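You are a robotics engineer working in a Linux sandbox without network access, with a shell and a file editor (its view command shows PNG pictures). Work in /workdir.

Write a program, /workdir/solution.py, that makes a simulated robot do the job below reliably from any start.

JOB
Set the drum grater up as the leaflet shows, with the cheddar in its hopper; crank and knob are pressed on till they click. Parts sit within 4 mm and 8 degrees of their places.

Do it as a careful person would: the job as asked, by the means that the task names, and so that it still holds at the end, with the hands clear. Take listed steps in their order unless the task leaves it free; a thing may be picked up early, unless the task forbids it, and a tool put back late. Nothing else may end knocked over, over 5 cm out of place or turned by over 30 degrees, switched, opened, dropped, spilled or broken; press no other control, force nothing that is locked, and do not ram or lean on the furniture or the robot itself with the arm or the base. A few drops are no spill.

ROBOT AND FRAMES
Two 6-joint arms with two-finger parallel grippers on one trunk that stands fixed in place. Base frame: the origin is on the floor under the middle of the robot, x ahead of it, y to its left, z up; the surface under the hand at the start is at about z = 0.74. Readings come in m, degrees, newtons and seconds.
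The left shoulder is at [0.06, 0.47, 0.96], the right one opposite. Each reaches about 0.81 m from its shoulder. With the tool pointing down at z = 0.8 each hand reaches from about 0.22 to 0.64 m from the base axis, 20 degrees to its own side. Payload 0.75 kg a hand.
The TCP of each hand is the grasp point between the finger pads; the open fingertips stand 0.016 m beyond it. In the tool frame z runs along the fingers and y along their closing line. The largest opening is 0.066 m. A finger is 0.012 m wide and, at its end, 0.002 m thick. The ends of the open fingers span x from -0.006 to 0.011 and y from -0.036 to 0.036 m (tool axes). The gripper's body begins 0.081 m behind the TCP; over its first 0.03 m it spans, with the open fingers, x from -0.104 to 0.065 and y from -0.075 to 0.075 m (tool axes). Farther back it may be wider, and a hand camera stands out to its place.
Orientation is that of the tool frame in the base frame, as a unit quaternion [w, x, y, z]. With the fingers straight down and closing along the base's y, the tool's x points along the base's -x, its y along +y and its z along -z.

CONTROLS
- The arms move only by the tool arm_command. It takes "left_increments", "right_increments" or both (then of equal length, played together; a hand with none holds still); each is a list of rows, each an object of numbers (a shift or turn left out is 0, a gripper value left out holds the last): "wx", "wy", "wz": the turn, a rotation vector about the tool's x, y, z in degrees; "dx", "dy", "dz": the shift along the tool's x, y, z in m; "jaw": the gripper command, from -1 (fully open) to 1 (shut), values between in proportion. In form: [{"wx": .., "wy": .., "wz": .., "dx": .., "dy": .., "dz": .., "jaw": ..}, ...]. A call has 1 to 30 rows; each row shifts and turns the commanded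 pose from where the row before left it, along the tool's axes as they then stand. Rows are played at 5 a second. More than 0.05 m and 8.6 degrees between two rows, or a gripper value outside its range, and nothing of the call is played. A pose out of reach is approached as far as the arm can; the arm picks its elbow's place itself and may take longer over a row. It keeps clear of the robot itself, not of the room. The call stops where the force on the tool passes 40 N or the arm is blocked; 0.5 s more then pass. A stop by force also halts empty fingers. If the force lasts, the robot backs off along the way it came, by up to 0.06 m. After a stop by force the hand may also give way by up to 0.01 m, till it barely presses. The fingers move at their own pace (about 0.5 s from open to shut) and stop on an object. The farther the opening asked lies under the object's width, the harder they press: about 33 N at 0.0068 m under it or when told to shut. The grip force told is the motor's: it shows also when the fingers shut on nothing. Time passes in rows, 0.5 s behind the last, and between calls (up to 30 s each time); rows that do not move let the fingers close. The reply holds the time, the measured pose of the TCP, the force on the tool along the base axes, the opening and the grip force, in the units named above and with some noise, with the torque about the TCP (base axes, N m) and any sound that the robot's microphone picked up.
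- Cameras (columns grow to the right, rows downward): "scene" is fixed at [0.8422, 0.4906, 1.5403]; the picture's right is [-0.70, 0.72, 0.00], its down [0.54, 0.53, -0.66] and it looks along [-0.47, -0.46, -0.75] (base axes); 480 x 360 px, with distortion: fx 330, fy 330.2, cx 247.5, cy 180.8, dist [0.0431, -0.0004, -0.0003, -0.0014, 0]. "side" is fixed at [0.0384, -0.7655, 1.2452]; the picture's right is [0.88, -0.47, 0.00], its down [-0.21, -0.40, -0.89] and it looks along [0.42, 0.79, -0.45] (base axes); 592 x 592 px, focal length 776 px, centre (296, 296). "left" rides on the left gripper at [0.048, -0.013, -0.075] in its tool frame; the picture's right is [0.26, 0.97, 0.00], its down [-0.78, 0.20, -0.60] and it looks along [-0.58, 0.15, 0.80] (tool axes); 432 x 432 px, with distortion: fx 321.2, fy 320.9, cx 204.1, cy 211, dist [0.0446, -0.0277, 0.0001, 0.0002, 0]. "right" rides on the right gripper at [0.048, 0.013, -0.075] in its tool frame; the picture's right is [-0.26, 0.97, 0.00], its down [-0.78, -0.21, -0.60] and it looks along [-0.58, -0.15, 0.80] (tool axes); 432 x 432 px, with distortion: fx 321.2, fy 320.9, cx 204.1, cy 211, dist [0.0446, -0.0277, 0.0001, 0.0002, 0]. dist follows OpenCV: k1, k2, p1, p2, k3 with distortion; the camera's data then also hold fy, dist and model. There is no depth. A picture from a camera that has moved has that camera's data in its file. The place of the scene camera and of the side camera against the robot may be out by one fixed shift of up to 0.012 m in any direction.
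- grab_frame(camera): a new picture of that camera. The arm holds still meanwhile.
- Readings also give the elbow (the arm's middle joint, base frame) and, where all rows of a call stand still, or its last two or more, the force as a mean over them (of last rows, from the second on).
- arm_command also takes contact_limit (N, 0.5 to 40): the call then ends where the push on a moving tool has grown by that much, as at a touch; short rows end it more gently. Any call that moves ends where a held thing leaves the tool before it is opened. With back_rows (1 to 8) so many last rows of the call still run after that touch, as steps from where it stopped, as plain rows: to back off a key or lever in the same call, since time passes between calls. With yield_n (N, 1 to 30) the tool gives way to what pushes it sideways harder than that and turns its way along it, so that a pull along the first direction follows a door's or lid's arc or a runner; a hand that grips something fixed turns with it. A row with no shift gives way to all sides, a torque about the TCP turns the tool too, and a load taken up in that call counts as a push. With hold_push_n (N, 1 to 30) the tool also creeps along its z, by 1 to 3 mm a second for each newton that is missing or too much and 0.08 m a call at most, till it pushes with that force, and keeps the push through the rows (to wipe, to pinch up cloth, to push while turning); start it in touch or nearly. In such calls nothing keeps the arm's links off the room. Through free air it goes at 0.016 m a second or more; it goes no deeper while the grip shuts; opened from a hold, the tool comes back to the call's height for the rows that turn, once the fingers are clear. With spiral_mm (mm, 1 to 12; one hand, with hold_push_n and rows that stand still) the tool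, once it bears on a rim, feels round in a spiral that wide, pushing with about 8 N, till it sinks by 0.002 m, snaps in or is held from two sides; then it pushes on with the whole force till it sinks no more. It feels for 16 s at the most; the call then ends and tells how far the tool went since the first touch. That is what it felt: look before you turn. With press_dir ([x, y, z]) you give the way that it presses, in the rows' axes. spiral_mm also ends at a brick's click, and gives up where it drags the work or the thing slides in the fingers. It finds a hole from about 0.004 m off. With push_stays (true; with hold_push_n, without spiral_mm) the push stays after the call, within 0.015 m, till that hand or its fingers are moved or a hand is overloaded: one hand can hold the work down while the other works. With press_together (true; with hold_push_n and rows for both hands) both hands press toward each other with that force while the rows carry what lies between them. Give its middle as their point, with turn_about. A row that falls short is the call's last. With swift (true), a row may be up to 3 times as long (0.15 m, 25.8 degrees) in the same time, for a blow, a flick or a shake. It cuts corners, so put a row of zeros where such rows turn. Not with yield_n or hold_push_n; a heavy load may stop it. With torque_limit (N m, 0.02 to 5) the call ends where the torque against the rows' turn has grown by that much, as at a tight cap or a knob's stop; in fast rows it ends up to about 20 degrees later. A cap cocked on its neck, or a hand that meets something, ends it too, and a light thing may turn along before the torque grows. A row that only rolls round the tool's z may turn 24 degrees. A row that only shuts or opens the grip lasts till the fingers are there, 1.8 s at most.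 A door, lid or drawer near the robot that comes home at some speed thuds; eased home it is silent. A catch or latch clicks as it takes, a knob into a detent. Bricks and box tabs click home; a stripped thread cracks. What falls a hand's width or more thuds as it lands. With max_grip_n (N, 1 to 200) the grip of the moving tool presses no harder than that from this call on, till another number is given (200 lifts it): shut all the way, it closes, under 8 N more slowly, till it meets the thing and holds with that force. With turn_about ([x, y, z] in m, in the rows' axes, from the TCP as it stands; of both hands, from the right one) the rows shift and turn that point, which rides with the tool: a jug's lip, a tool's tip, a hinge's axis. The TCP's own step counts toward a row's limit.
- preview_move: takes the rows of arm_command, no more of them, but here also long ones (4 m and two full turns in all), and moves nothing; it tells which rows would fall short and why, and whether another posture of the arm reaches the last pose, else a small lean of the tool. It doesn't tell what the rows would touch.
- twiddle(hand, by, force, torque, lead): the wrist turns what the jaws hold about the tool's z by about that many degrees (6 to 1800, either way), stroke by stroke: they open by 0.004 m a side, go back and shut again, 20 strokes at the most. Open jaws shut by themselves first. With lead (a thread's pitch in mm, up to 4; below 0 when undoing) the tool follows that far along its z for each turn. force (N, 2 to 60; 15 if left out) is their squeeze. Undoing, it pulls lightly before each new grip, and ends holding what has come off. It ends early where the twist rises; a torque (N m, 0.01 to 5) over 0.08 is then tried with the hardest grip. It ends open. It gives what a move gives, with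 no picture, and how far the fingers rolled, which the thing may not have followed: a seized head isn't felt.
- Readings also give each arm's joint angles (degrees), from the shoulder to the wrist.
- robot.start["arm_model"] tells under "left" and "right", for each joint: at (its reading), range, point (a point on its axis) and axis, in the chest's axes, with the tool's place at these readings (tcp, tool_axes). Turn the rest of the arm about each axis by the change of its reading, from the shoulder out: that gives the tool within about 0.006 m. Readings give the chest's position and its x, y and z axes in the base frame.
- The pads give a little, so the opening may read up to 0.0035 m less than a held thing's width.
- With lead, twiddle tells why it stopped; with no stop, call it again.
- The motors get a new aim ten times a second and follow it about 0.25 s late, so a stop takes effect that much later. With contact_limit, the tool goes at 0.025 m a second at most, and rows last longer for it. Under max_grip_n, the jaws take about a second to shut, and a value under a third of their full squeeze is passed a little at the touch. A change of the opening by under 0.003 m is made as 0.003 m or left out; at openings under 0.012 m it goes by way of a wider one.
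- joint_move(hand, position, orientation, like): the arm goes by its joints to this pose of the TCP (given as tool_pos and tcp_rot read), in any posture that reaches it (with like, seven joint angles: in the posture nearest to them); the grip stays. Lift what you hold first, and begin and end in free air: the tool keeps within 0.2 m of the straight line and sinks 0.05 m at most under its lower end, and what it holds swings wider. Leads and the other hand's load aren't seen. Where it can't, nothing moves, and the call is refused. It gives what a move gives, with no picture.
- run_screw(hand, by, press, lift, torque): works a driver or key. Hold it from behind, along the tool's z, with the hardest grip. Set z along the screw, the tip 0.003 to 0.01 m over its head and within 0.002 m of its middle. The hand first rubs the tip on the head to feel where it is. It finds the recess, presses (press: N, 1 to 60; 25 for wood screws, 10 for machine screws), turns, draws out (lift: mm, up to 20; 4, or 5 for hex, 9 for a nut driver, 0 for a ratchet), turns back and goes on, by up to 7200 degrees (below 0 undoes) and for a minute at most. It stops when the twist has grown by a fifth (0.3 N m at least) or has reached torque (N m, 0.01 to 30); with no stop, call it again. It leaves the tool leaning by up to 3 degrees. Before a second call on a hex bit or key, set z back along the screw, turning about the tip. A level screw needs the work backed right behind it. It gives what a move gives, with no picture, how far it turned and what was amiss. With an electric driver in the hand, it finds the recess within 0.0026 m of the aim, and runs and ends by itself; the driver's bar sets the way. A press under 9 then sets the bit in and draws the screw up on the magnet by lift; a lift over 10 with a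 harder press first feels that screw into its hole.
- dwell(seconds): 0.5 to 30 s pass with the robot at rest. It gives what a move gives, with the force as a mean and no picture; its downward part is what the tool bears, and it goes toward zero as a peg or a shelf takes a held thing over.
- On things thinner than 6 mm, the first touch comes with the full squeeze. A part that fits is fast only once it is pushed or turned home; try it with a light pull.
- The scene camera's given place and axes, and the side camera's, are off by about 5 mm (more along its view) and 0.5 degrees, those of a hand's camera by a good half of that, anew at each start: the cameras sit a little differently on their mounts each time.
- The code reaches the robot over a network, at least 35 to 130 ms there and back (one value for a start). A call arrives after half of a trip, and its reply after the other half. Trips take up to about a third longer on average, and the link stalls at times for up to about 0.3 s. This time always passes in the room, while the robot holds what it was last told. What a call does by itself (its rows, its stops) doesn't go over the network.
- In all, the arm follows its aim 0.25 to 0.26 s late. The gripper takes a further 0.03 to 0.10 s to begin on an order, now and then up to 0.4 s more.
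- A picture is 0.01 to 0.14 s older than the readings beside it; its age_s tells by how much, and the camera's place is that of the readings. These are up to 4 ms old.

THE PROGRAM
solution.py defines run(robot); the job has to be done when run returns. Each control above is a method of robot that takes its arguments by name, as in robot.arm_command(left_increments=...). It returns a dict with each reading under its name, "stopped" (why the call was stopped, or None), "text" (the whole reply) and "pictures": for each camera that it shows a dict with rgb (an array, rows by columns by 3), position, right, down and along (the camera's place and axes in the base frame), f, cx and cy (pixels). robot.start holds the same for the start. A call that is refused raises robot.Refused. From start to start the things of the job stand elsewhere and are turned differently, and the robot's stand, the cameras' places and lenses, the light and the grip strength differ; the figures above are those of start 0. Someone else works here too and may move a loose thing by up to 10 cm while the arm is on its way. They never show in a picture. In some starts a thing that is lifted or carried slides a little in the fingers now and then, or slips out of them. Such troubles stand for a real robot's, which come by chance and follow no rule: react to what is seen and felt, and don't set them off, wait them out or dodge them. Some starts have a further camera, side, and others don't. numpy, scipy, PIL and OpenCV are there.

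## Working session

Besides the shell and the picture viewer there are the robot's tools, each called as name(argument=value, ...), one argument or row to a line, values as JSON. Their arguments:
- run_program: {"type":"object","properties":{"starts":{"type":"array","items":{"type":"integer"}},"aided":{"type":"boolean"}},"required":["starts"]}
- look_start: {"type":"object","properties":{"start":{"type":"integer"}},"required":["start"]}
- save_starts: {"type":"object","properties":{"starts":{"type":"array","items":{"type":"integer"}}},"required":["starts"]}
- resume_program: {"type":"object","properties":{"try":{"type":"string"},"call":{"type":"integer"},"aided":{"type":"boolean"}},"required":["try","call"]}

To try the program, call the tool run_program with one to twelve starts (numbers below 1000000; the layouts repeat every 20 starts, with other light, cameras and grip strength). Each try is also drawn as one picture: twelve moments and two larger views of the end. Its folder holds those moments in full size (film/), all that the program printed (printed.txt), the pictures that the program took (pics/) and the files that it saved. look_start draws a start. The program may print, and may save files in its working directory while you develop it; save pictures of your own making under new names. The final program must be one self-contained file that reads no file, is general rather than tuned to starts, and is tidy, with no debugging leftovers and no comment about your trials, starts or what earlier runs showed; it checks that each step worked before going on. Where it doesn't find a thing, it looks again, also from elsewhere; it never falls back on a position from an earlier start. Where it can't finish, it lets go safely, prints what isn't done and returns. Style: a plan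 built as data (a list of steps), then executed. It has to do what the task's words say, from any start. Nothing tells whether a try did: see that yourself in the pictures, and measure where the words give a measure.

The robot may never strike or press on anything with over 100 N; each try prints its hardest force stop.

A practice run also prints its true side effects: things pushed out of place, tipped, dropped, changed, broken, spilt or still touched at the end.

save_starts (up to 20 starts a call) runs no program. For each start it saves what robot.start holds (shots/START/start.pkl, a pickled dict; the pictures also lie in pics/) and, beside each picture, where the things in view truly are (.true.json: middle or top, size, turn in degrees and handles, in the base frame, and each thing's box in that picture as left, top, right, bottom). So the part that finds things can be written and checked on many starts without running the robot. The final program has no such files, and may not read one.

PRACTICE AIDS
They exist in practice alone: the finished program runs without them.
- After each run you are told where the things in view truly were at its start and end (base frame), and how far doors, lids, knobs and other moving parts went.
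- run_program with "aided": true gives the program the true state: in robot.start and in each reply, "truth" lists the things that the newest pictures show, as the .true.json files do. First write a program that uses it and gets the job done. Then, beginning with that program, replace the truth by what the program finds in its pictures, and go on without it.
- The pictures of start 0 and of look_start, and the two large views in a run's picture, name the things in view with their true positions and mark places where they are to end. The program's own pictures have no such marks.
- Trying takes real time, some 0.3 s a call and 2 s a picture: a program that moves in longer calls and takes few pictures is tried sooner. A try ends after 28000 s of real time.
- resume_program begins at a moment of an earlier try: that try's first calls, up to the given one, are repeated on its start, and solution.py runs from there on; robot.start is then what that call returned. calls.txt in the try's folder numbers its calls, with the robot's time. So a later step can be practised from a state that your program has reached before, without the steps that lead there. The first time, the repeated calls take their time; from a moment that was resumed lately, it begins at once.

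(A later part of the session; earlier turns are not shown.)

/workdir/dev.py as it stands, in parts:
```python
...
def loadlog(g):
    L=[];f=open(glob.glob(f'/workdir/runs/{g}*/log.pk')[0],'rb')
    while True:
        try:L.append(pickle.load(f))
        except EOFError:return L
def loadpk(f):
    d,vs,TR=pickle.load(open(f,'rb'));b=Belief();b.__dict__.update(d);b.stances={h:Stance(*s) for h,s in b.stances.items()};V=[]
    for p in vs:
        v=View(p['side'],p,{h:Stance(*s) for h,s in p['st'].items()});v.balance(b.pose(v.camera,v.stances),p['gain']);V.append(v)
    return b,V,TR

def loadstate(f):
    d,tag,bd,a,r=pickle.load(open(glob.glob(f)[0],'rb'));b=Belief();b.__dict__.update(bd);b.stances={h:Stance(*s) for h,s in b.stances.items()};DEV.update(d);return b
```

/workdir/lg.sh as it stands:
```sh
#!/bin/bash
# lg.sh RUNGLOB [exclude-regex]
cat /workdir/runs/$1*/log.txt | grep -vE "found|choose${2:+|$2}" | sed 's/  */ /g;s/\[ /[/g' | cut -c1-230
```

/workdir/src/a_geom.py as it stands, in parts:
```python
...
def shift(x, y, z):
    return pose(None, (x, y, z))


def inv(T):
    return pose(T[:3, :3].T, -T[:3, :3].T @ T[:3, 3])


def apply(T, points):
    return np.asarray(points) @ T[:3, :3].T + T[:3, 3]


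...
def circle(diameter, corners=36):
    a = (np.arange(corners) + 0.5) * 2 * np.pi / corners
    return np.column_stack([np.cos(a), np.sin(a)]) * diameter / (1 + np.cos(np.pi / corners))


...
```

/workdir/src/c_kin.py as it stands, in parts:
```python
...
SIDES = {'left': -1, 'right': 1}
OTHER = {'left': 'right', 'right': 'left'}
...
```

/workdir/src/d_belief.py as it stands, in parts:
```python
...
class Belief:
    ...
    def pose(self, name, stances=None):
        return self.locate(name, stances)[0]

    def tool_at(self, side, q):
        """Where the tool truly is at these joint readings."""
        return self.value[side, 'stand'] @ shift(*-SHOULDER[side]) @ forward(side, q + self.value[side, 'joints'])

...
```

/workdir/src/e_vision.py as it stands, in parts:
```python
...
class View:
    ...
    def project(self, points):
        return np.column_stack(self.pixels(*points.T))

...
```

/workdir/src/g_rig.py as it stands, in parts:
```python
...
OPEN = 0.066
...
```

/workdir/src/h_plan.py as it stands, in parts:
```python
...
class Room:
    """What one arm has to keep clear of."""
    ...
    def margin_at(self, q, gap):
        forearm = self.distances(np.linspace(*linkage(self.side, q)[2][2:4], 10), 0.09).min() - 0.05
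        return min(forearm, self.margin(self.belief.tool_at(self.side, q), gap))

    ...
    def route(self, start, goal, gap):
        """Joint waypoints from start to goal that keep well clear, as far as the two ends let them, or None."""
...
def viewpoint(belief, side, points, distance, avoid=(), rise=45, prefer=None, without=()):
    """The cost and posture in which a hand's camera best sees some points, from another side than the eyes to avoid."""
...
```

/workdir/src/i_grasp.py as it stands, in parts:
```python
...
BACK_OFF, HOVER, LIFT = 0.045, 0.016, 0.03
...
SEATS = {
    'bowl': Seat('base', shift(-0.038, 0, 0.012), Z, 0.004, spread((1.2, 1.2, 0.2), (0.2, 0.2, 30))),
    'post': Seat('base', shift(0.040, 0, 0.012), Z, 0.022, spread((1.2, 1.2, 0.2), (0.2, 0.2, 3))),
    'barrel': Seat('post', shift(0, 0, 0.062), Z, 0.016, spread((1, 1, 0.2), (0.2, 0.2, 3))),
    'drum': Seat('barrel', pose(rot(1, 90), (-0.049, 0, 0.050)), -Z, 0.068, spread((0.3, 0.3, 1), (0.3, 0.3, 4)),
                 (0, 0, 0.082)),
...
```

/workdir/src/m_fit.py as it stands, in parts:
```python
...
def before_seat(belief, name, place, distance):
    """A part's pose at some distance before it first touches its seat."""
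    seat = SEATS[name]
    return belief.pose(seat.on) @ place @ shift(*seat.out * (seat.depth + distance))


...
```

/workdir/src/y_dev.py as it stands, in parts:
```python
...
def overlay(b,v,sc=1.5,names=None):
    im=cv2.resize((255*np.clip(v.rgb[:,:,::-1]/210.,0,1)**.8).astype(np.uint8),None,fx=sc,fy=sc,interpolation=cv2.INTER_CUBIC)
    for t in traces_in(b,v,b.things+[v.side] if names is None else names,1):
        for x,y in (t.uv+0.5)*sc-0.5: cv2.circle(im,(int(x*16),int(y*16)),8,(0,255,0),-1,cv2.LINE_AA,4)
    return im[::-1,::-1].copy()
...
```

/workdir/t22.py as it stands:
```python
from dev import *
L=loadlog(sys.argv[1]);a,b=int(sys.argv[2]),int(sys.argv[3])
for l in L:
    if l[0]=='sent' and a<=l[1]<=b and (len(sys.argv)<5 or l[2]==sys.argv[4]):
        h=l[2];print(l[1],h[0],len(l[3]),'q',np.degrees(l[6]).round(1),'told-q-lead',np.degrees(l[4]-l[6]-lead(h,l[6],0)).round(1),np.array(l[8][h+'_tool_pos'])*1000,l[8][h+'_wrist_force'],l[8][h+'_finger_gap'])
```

```bash
cd /workdir && python3 t22.py 024_start9 230 258 left; cat > t23.py <<'E'
from dev import *
ims=[]
for n in sys.argv[2:]:
    b,V,TR=loadpk(glob.glob(f'runs/{sys.argv[1]}/{n}*.pk')[0])
    row=[]
    for v in V:
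        im=overlay(b,v,3)
        c=v.project(apply(inv(b.pose(v.camera,v.stances)),[apply(b.pose('drum'),[0,0,0.107])]))[0]
        c=((432-c)*3).astype(int).clip(300,1296-300)
        row.append(im[c[1]-300:c[1]+300,c[0]-300:c[0]+300])
    ims.append(np.hstack(row))
    print(n,(inv(b.pose('drum'))@b.pose('crank')@shift(-.031,0,0)).round(4),b.pose('drum').round(3),{k:TR[k] for k in('drum','crank')},sep='\n')
cv2.imwrite('v/a.png',np.vstack(ims))
E
python3 t23.py 024_start9 224 233
```

```text
230 l 4 q [ 52.7  42.2  62.8  12.4  60.6 -38.6] told-q-lead [-0.  -0.  -0.   0.1 -0.2  0.1] [385.  -19.2 875. ] [9.3, -12.6, 0.6] 0.066
231 l 0 q [ 52.7  42.2  62.8  12.6  60.9 -38.7] told-q-lead [ 0.   0.  -0.  -0.1 -0.4  0.2] [384.2 -18.6 875.3] [-6.8, 9.4, -0.6] 0.0571
254 l 3 q [ 51.2  42.1  62.7  11.6  62.8 -39.1] told-q-lead [ 0.3 -0.   0.   0.1 -1.   0.4] [394.9  -4.1 874.4] [-6.4, -1.1, 0.1] 0.0571
255 l 0 q [ 50.6  42.1  62.7  11.4  62.9 -38.4] told-q-lead [ 0.9  0.   0.   0.3 -1.1 -0.3] [400.3   0.3 874.5] [-6.0, 3.8, -1.5] 0.066
256 l 9 q [ 48.2  38.1  61.8  10.3  69.3 -37.7] told-q-lead [ 1.4 -0.6  0.7  0.9 -1.6 -0.6] [412.1  26.1 914. ] [3.9, -3.9, -0.5] 0.066
257 l 3 q [ 46.8  38.1  61.3   9.5  70.6 -37.3] told-q-lead [ 1.4  0.   0.5  0.8 -1.3 -0.4] [423.   38.4 915.8] [-11.2, 11.5, -3.9] 0.066
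258 l 3 q [ 45.4  38.1  60.7   8.9  72.  -37.1] told-q-lead [ 1.3  0.   0.6  0.6 -1.4 -0.2] [432.7  49.8 918.4] [-12.2, 12.1, -3.8] 0.066
224
[[ 1.   -0.    0.    0.  ]
 [ 0.    1.   -0.01 -0.  ]
 [-0.    0.01  1.    0.11]
 [ 0.    0.    0.    1.  ]]
[[-0.03  1.    0.    0.38]
 [-0.01  0.   -1.   -0.02]
 [-1.   -0.03  0.01  0.86]
 [ 0.    0.    0.    1.  ]]
{'drum': {'name': 'grating drum', 'centre': [0.386, -0.065, 0.863], 'size': [0.056, 0.056, 0.107], 'yaw': 0.0, 'tilt': 90, 'foot_top_z': [0.828, 0.899]}, 'crank': {'name': 'grater crank', 'centre': [0.385, -0.14, 0.831], 'size': [0.086, 0.024, 0.03], 'yaw': 179.0, 'tilt': 90, 'foot_top_z': [0.787, 0.874]}}
233
[[ 1.   -0.01 -0.02  0.  ]
 [ 0.01  1.   -0.03 -0.  ]
 [ 0.03  0.03  1.    0.11]
 [ 0.    0.    0.    1.  ]]
[[-0.04  1.    0.02  0.38]
 [ 0.    0.02 -1.   -0.02]
 [-1.   -0.04 -0.    0.86]
 [ 0.    0.    0.    1.  ]]
{'drum': {'name': 'grating drum', 'centre': [0.386, -0.065, 0.864], 'size': [0.056, 0.056, 0.107], 'yaw': 2.0, 'tilt': 90, 'foot_top_z': [0.829, 0.899]}, 'crank': {'name': 'grater crank', 'centre': [0.387, -0.139, 0.833], 'size': [0.086, 0.024, 0.03], 'yaw': 172.0, 'tilt': 90, 'foot_top_z': [0.789, 0.876]}}
```

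View /workdir/v/a.png

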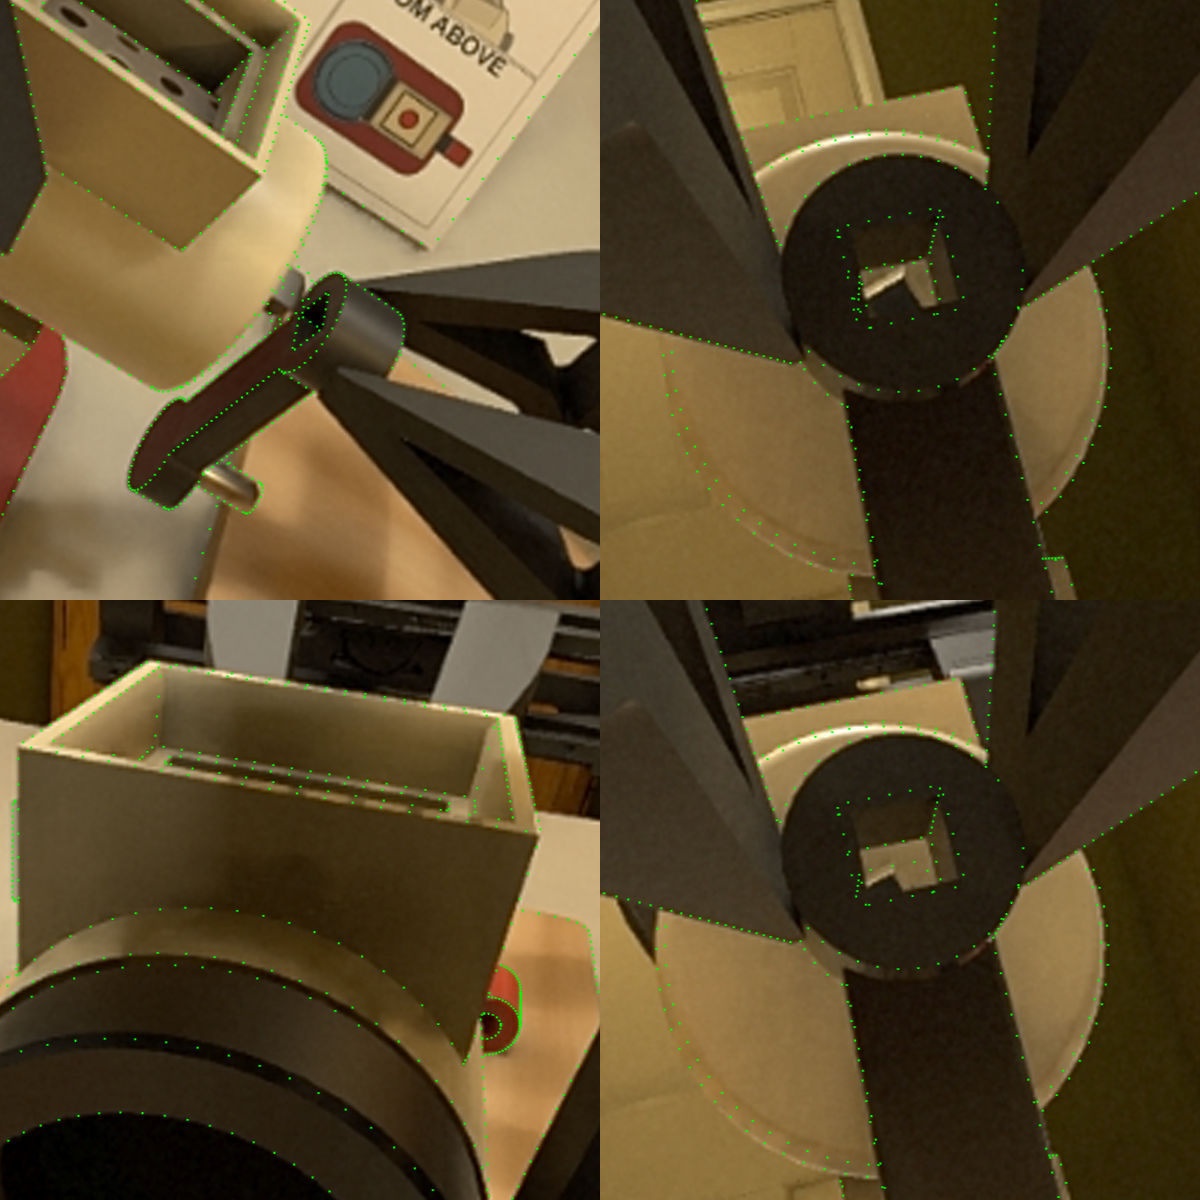

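```bash
cd /workdir && cat > t23.py <<'E'
from dev import *
ims=[]
for f in sorted(glob.glob('runs/02[34]*/*drum.pk')):
    b,V,TR=loadpk(f)
    h=np.diff(TR['drum']['foot_top_z'])[0]-0.107*abs(np.cos(np.radians(TR['drum']['tilt'])));roll=np.degrees(np.arcsin(np.clip((h/.056)**2-1,0,1)))/2
    T=b.pose('drum');mine=(np.degrees(np.arctan2(T[2,0],T[2,1]))+45)%90-45
    print(f,round(roll),round(mine),TR['drum']['tilt'])
    for v in V:
        c=v.project(apply(inv(b.pose(v.camera,v.stances)),[apply(b.pose('drum',v.stances),[0,0,0.1])]))[0].astype(int)
        if min(c)<0 or max(c)>431: continue
        c=c.clip(25,407)
        im=cv2.resize(v.rgb[c[1]-25:c[1]+25,c[0]-25:c[0]+25,::-1][::-1,::-1],(150,150),interpolation=cv2.INTER_CUBIC)
        ims.append(cv2.putText(im,f[7]+f[14:19],(2,12),0,.4,(0,255,0)))
ims+=[ims[0]*0]*(-len(ims)%10)
cv2.imwrite('v/a.png',np.vstack([np.hstack(ims[i:i+10]) for i in range(0,len(ims),10)]))
E
python3 t23.py
```

```text
runs/024_start0/201_examine_drum.pk 0 0 91
runs/024_start0/204_obs_drum.pk 0 0 91
runs/024_start0/210_obs_drum.pk 0 1 91
runs/024_start0/214_obs_drum.pk 0 0 91
runs/024_start0/217_obs_drum.pk 0 0 91
runs/024_start0/227_obs_drum.pk 1 0 90
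runs/024_start3/167_examine_drum.pk 0 -6 91
runs/024_start3/169_obs_drum.pk 0 -6 91
runs/024_start3/175_obs_drum.pk 0 -6 91
runs/024_start3/179_obs_drum.pk 6 0 92
runs/024_start3/182_obs_drum.pk 7 0 91
runs/024_start3/192_obs_drum.pk 5 0 90
runs/024_start9/143_examine_drum.pk 0 -16 91
runs/024_start9/145_obs_drum.pk 0 -16 91
runs/024_start9/150_obs_drum.pk 0 -17 91
runs/024_start9/154_obs_drum.pk 16 0 90
runs/024_start9/157_obs_drum.pk 16 0 90
runs/024_start9/166_obs_drum.pk 19 0 90
```

View /workdir/v/a.png

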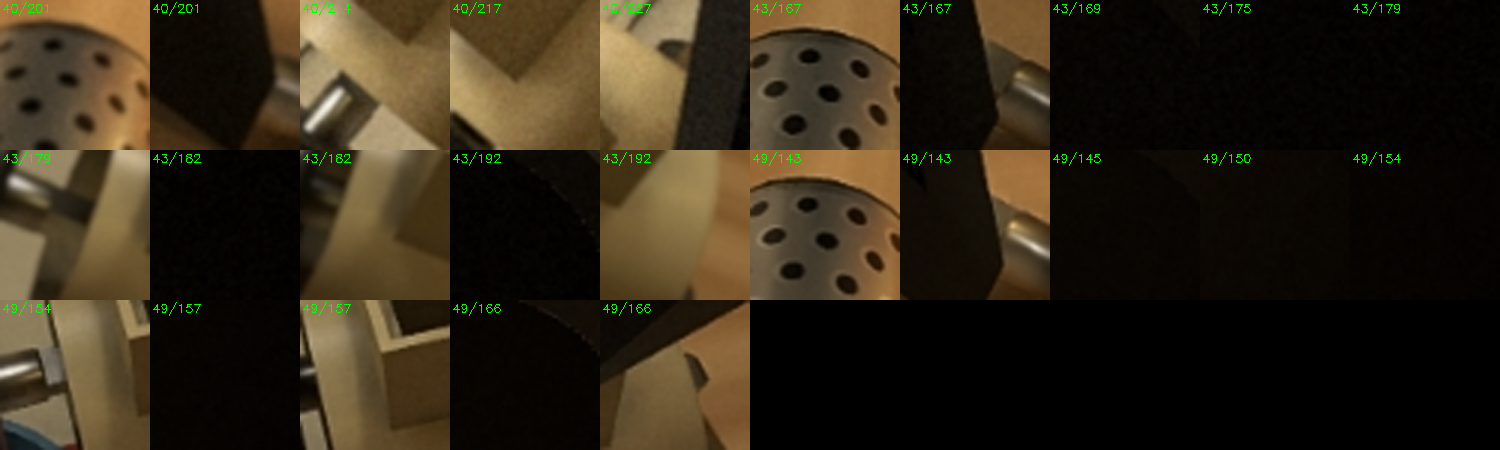

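```bash
cd /workdir && ./lg.sh 024_start4 'bearings|steer' | sed -n '/state barrel/,$p' | head -70; echo; ./lg.sh 024_start3 'bearings|steer|track|observe' | grep -B4 -A3 TROUBLE
```

```text
== state barrel call 211 t 389.8 cpu 79 wall 441
 track barrel 0.84/249 rival 0.84 [0.65 0.68] [0.06 -0.16 0.02 -0.2 -0.1 0.06] [0.31 0.21]
 examine 215 barrel True barrel[1.6 1.6 0. ] tilt 0.1/0
plan barrel [(0), (1)] left [(1.52), (1.5)] tool [-0.07 -0.33 -0.94] [0.05 -0.34 -0.94] 0.048
 track barrel 0.75/155 rival 0.77 [0.6 0.64] [0.04 -0.01 0.01 0.02 -0.01 0.02] [0.31 0.19]
 observe 217 ['left'] lost [] post[0.8 0.5 0.2] tilt 0.0/0 barrel[1.6 1.5 0. ] tilt 0.1/0
 gripped barrel 0.0475 0.048 33.4
 track barrel 0.76/190 rival 0.75 [0.75 0.76] [0.35 -0.29 0.69 -0. -0.21 0.08] [0.04 0.02]
 observe 222 ['left'] lost [] post[0.8 0.5 0.2] tilt 0.0/0 barrel[1.6 1.6 0.2] tilt 0.3/0
plan barrel [(0), (1)] left [(0.0), (1.5)] tool [-0.06 -0.33 -0.94] [0.04 -0.34 -0.94] 0.0475
== state barrel call 222 t 415.1 cpu 83 wall 467
 !! 224 stopped in row 6 (left hand): the held thing left the tool; the commanded pose is now the measured one stopped in row 6 (left hand): the held thing left the tool; the commanded pose is now the measured one
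TROUBLE 224 the arm stopped: stopped in row 6 (left hand): the held thing left the tool; the commanded pose is now the measured one
== state barrel call 225 t 424.3 cpu 83 wall 478
doubt barrel
 track barrel 0.80/194 rival 0.80 [0.66 0.65] [-0.17 -0.4 0.46 0.27 0.22 -0.31] [0.02 0.01]
 examine 236 barrel True barrel[0.2 1.2 0.1] tilt 179.8/180
 track barrel 0.80/220 rival 0.79 [0.65 0.67] [-0.05 -0. 0.06 -0.03 -0.01 -0.07] [0.21 0.11]
 examine 240 barrel True barrel[0.1 1.1 0.1] tilt 179.8/180
TROUBLE 240 there is no way to handle the barrel
== state barrel call 241 t 469.8 cpu 96 wall 522
 track barrel 0.80/200 rival 0.80 [0.64 0.67] [0.09 0.03 0.03 -0.01 0.01 -0.01] [0.34 0.1 ]
 examine 245 barrel True barrel[0.1 1.2 0.1] tilt 179.8/180
TROUBLE 245 there is no way to handle the barrel
== state barrel call 246 t 478.3 cpu 97 wall 530
 track barrel 0.80/220 rival 0.80 [0.62 0.66] [-0.01 0.02 0.02 -0.01 0. -0.01] [0.26 0.06]
 examine 250 barrel True barrel[0.1 1.2 0.1] tilt 179.9/180
TROUBLE 250 there is no way to handle the barrel
== state barrel call 251 t 488.3 cpu 98 wall 539
 track barrel 0.80/202 rival 0.80 [0.62 0.64] [0.03 0. 0.01 -0.01 0.01 0.01] [0.28 0.2 ]
 examine 255 barrel True barrel[0.1 1.2 0.1] tilt 179.9/180
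TROUBLE 255 there is no way to handle the barrel
== state barrel call 256 t 497.4 cpu 100 wall 548
 track barrel 0.80/221 rival 0.80 [0.65 0.66] [0. 0. 0.01 -0.01 0. -0. ] [0.26 0.1 ]
 examine 260 barrel True barrel[0.1 1.2 0.1] tilt 179.9/180
TROUBLE 260 there is no way to handle the barrel
== state end call 261 t 507.9 cpu 102 wall 559
```

```bash
cd /workdir && cat t17.py; grep -c . runs/024_start3/log.txt; cat runs/024_start3/printed.txt; grep -n "TROUBLE" -B3 -A3 runs/024_start3/log.txt | cut -c1-200; python3 -c "
import cv2,numpy as np
cv2.imwrite('v/a.png',cv2.imread('runs/024_start4/240_examine_barrel.jpg'))"
```

```text
from dev import *
for s in map(int,sys.argv[1:]):
    b=pickle.load(open(f'sv/{s}/belief.pkl','rb'));b.value['base']=workplace(b);print('START',s)
    for n,seat in SEATS.items():
        t=time.process_time();G=[b.pose(seat.on)@seat.pose];out=G[0][:3,:3]@seat.out
        try: m=plan_move(b,n,[moved(g,out*seat.drop) for g in G],out*(seat.depth-seat.drop+HOVER))
        except Trouble as e: print(e)
        if time.process_time()-t>3:print('   ',round(time.process_time()-t,1))
        b.value[n]=min(G,key=lambda g:g[2,0])
print({n:len(grasps(n)) for n in PINCHES})
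436
Trouble: no clear way was found
Trouble: no clear way was found
Trouble: no clear way was found
The grater is set up.
102- observe 99 ['right'] lost [] base[-0.8  1.5  1.6] tilt 0.0/0 post[-0.7  0.   0.6] tilt 0.5/0
103-plan post [(0), (1)] right [(0.0), (1.5)] tool [-0. -0. -1.] [ 0.02  0.   -1.  ] 0.0312
104-== state post call 99 t 214.9 cpu 69 wall 280
105:TROUBLE 102 no clear way was found
106-== state post call 103 t 237.7 cpu 75 wall 304
107-plan post [(0), (1)] right [(0.0), (1.5)] tool [ 0.01 -0.   -1.  ] [ 0.02  0.   -1.  ] 0.0309
108-== state post call 103 t 237.7 cpu 76 wall 304
109:TROUBLE 104 no clear way was found
110-== state post call 105 t 245.8 cpu 81 wall 315
111-plan post [(0), (1)] right [(0.0), (1.5)] tool [ 0.02  0.01 -1.  ] [ 0.02  0.   -1.  ] 0.0309
112-== state post call 105 t 245.8 cpu 81 wall 315
--
333-  bearings left board:0.89/18 right board:0.89/16 pusher:0.86/13 post:0.97/14 hopper:0.53/14 base:0.87/11 barrel:0.68/52 crank:0.81/41 knob:0.87/24 left:0.74/36 right:0.73/37
334- observe 321 ['left', 'right'] lost [] 
335-== state hopper call 321 t 659.6 cpu 135 wall 759
336:TROUBLE 321 no clear way was found
337-== state hopper call 323 t 664.1 cpu 135 wall 762
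338-  bearings right board:0.92/52 pusher:0.93/7 right:0.91/71
339-  choose hopper [0.5  0.32 0.3  0.31 0.33 0.26 0.32 0.3  0.31 0.33 0.27]
```

View /workdir/v/a.png

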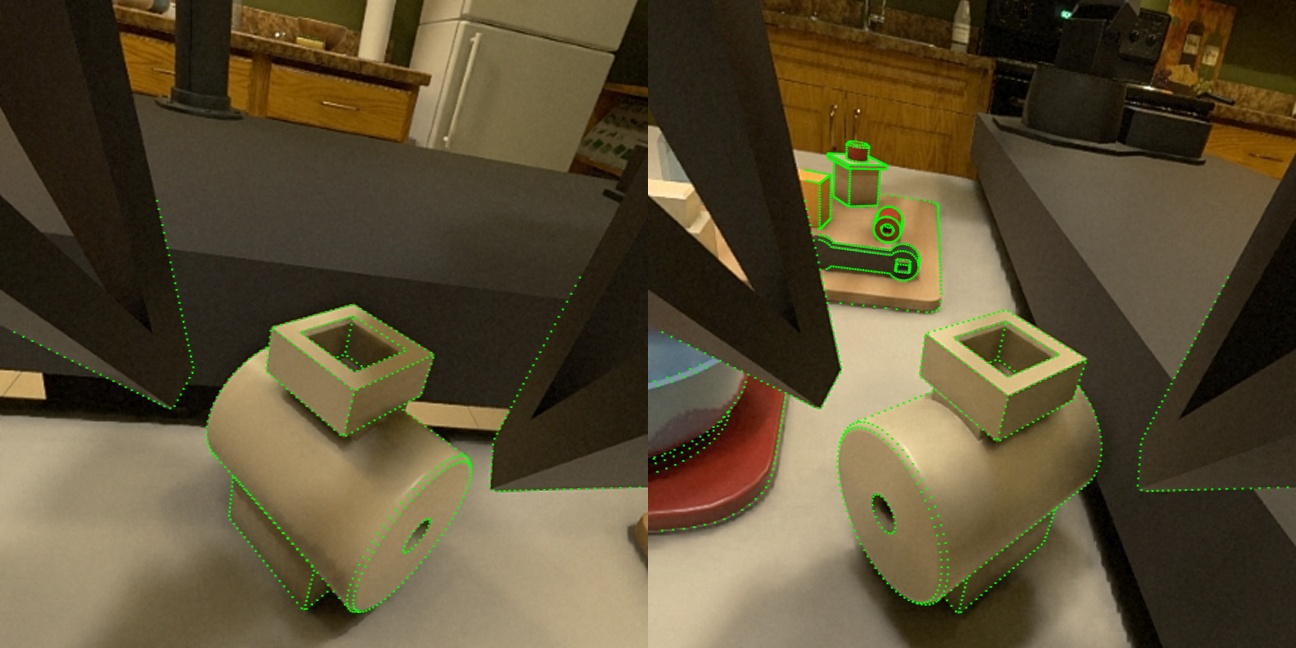

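```bash
cd /workdir && cat > t24.py <<'E'
from dev import *
for run,a,b in (('024_start4',221,230),('024_start9',250,256)):
  for l in loadlog(run):
    if l[0]=='sent' and a<=l[1]<=b:
        print(l[1],l[2][0],len(l[3]),*[(l[8][h+'_tool_pos'],l[8][h+'_joint angles']) for h in SIDES])
E
python3 t24.py; cat > t25.py <<'E'
from dev import *
b=loadstate('runs/024_start3/state_103.pk')
print({h:np.degrees(s.q) for h,s in b.stances.items()})
name='post';place=SEATS[name].pose;side='right'
points = apply(before_seat(b, name, place, HOVER / 3), SEATS[name].nose + np.c_[circle(0.02, 6), np.zeros(6)])
_, q = viewpoint(b, OTHER[side], points, 0.16, [b.pose((side, 'mount'))[:3, 3]], rise=30, without=[name])
r=Room(b,'left');print(np.degrees(q),b.tool_at('left',q),r.margin_at(q,OPEN),b.pose('right'))
print([r.route(b.stances['left'].q,q,OPEN) is not None for _ in range(5)])
b=loadstate('runs/024_start3/state_321.pk')
print({h:np.degrees(s.q) for h,s in b.stances.items()},[Room(b,h).margin_at(b.stances[h].q,OPEN) for h in SIDES],b.pose('left'),b.pose('right'))
E
python3 t25.py
```

```text
221 l 8 ([0.2992, 0.2887, 0.8712], [25.5, 0.4, 0.0, 131.0, 23.7, 49.0, -89.9]) ([0.3802, -0.0232, 0.8546], [52.5, 42.0, 0.0, 65.5, 5.7, 67.4, -50.4])
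223 r 20 ([0.299, 0.289, 0.8713], [25.5, 0.3, 0.0, 131.0, 23.7, 49.1, -89.9]) ([0.3167, -0.3783, 1.1185], [19.6, -25.5, 0.0, 105.0, 0.1, 85.1, -0.3])
224 l 16 ([0.3547, 0.193, 0.9283], [35.5, 9.1, 0.0, 106.1, 18.6, 59.3, -66.9]) ([0.3167, -0.3783, 1.1186], [19.6, -25.5, 0.0, 105.0, 0.1, 85.1, -0.4])
225 l 3 ([0.3546, 0.1933, 0.9282], [35.5, 9.1, 0.0, 106.1, 18.4, 59.4, -66.9]) ([0.3173, -0.379, 1.1184], [19.3, -25.5, 0.0, 105.0, 0.2, 85.1, -0.7])
225 r 3 ([0.3546, 0.1933, 0.9282], [35.5, 9.1, 0.0, 106.1, 18.4, 59.4, -66.9]) ([0.3173, -0.379, 1.1184], [19.3, -25.5, 0.0, 105.0, 0.2, 85.1, -0.7])
226 l 10 ([0.3609, 0.2481, 0.9836], [38.1, 10.5, 0.0, 91.7, -3.2, 87.3, -50.7]) ([0.3172, -0.3792, 1.1184], [19.2, -25.5, 0.0, 105.0, 0.3, 85.1, -0.7])
228 r 21 ([0.3609, 0.2483, 0.9838], [38.1, 10.5, 0.0, 91.7, -3.2, 87.2, -50.7]) ([0.3126, 0.033, 0.92], [66.1, 27.5, 0.0, 82.3, -11.3, 44.3, -42.1])
230 l 15 ([0.409, 0.3638, 0.8764], [-0.5, 34.5, 0.0, 91.2, 33.4, 96.3, -86.5]) ([0.3127, 0.0331, 0.9205], [66.1, 27.5, 0.0, 82.2, -11.3, 44.3, -42.1])
250 r 6 ([0.3938, -0.0111, 0.8759], [51.7, 42.2, 0.0, 62.6, 11.8, 61.4, -38.4]) ([0.393, -0.1304, 0.8639], [23.2, 35.6, 0.0, 116.0, 104.2, 68.9, -152.2])
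251 r 6 ([0.3966, -0.0077, 0.8754], [51.3, 42.1, 0.0, 62.6, 11.6, 61.7, -38.3]) ([0.3969, -0.1266, 0.8652], [23.4, 36.1, 0.0, 114.4, 103.6, 68.9, -151.4])
252 r 7 ([0.398, -0.0064, 0.8756], [51.2, 42.1, 0.0, 62.6, 11.6, 61.8, -38.2]) ([0.3995, -0.1237, 0.8657], [23.5, 36.8, 0.0, 113.0, 102.9, 69.5, -150.5])
253 r 7 ([0.3945, -0.0084, 0.8754], [51.5, 42.1, 0.0, 62.7, 11.7, 61.8, -38.7]) ([0.3993, -0.1333, 0.8624], [22.2, 37.0, 0.0, 114.1, 102.5, 70.4, -151.6])
254 l 3 ([0.3949, -0.0041, 0.8744], [51.2, 42.1, 0.0, 62.7, 11.6, 62.8, -39.1]) ([0.3995, -0.1332, 0.8627], [22.2, 37.0, 0.0, 114.0, 102.5, 70.4, -151.6])
255 l 0 ([0.4003, 0.0003, 0.8745], [50.6, 42.1, 0.0, 62.7, 11.4, 62.9, -38.4]) ([0.3998, -0.1331, 0.8629], [22.2, 37.0, 0.0, 114.0, 102.5, 70.5, -151.6])
256 l 9 ([0.4121, 0.0261, 0.914], [48.2, 38.1, 0.0, 61.8, 10.3, 69.3, -37.7]) ([0.4, -0.1329, 0.863], [22.2, 37.0, 0.0, 113.9, 102.5, 70.5, -151.6])
{'left': array([ 20.  , -25.59, 104.88,   0.09,  85.18,   0.1 ]), 'right': array([ 48.81,  35.2 ,  79.52,   1.21,  62.32, 145.9 ])}
[ 70.01  33.72  95.14 -57.22  34.68  40.06] [[-0.03  0.8   0.6   0.32]
 [ 0.9   0.28 -0.33 -0.03]
 [-0.43  0.53 -0.73  0.84]
 [ 0.    0.    0.    1.  ]] 0.029358160495758054 [[ 0.11  0.99  0.01  0.39]
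 [ 0.99 -0.11 -0.   -0.1 ]
 [-0.    0.01 -1.    0.85]
 [ 0.    0.    0.    1.  ]]
[False, False, False, False, False]
{'left': array([ 19.69, -25.38, 105.12,   0.08,  84.79,  -0.2 ]), 'right': array([ 71.62,  27.7 , 121.47, -80.11,  53.7 , 143.4 ])} [np.float64(0.034), np.float64(0.008531495928764343)] [[-0.88  0.36  0.32  0.33]
 [ 0.37  0.93 -0.06  0.38]
 [-0.32  0.07 -0.95  1.12]
 [ 0.    0.    0.    1.  ]] [[-0.53  0.1   0.84  0.34]
 [ 0.06  1.   -0.08 -0.16]
 [-0.84  0.   -0.54  0.84]
 [ 0.    0.    0.    1.  ]]
```

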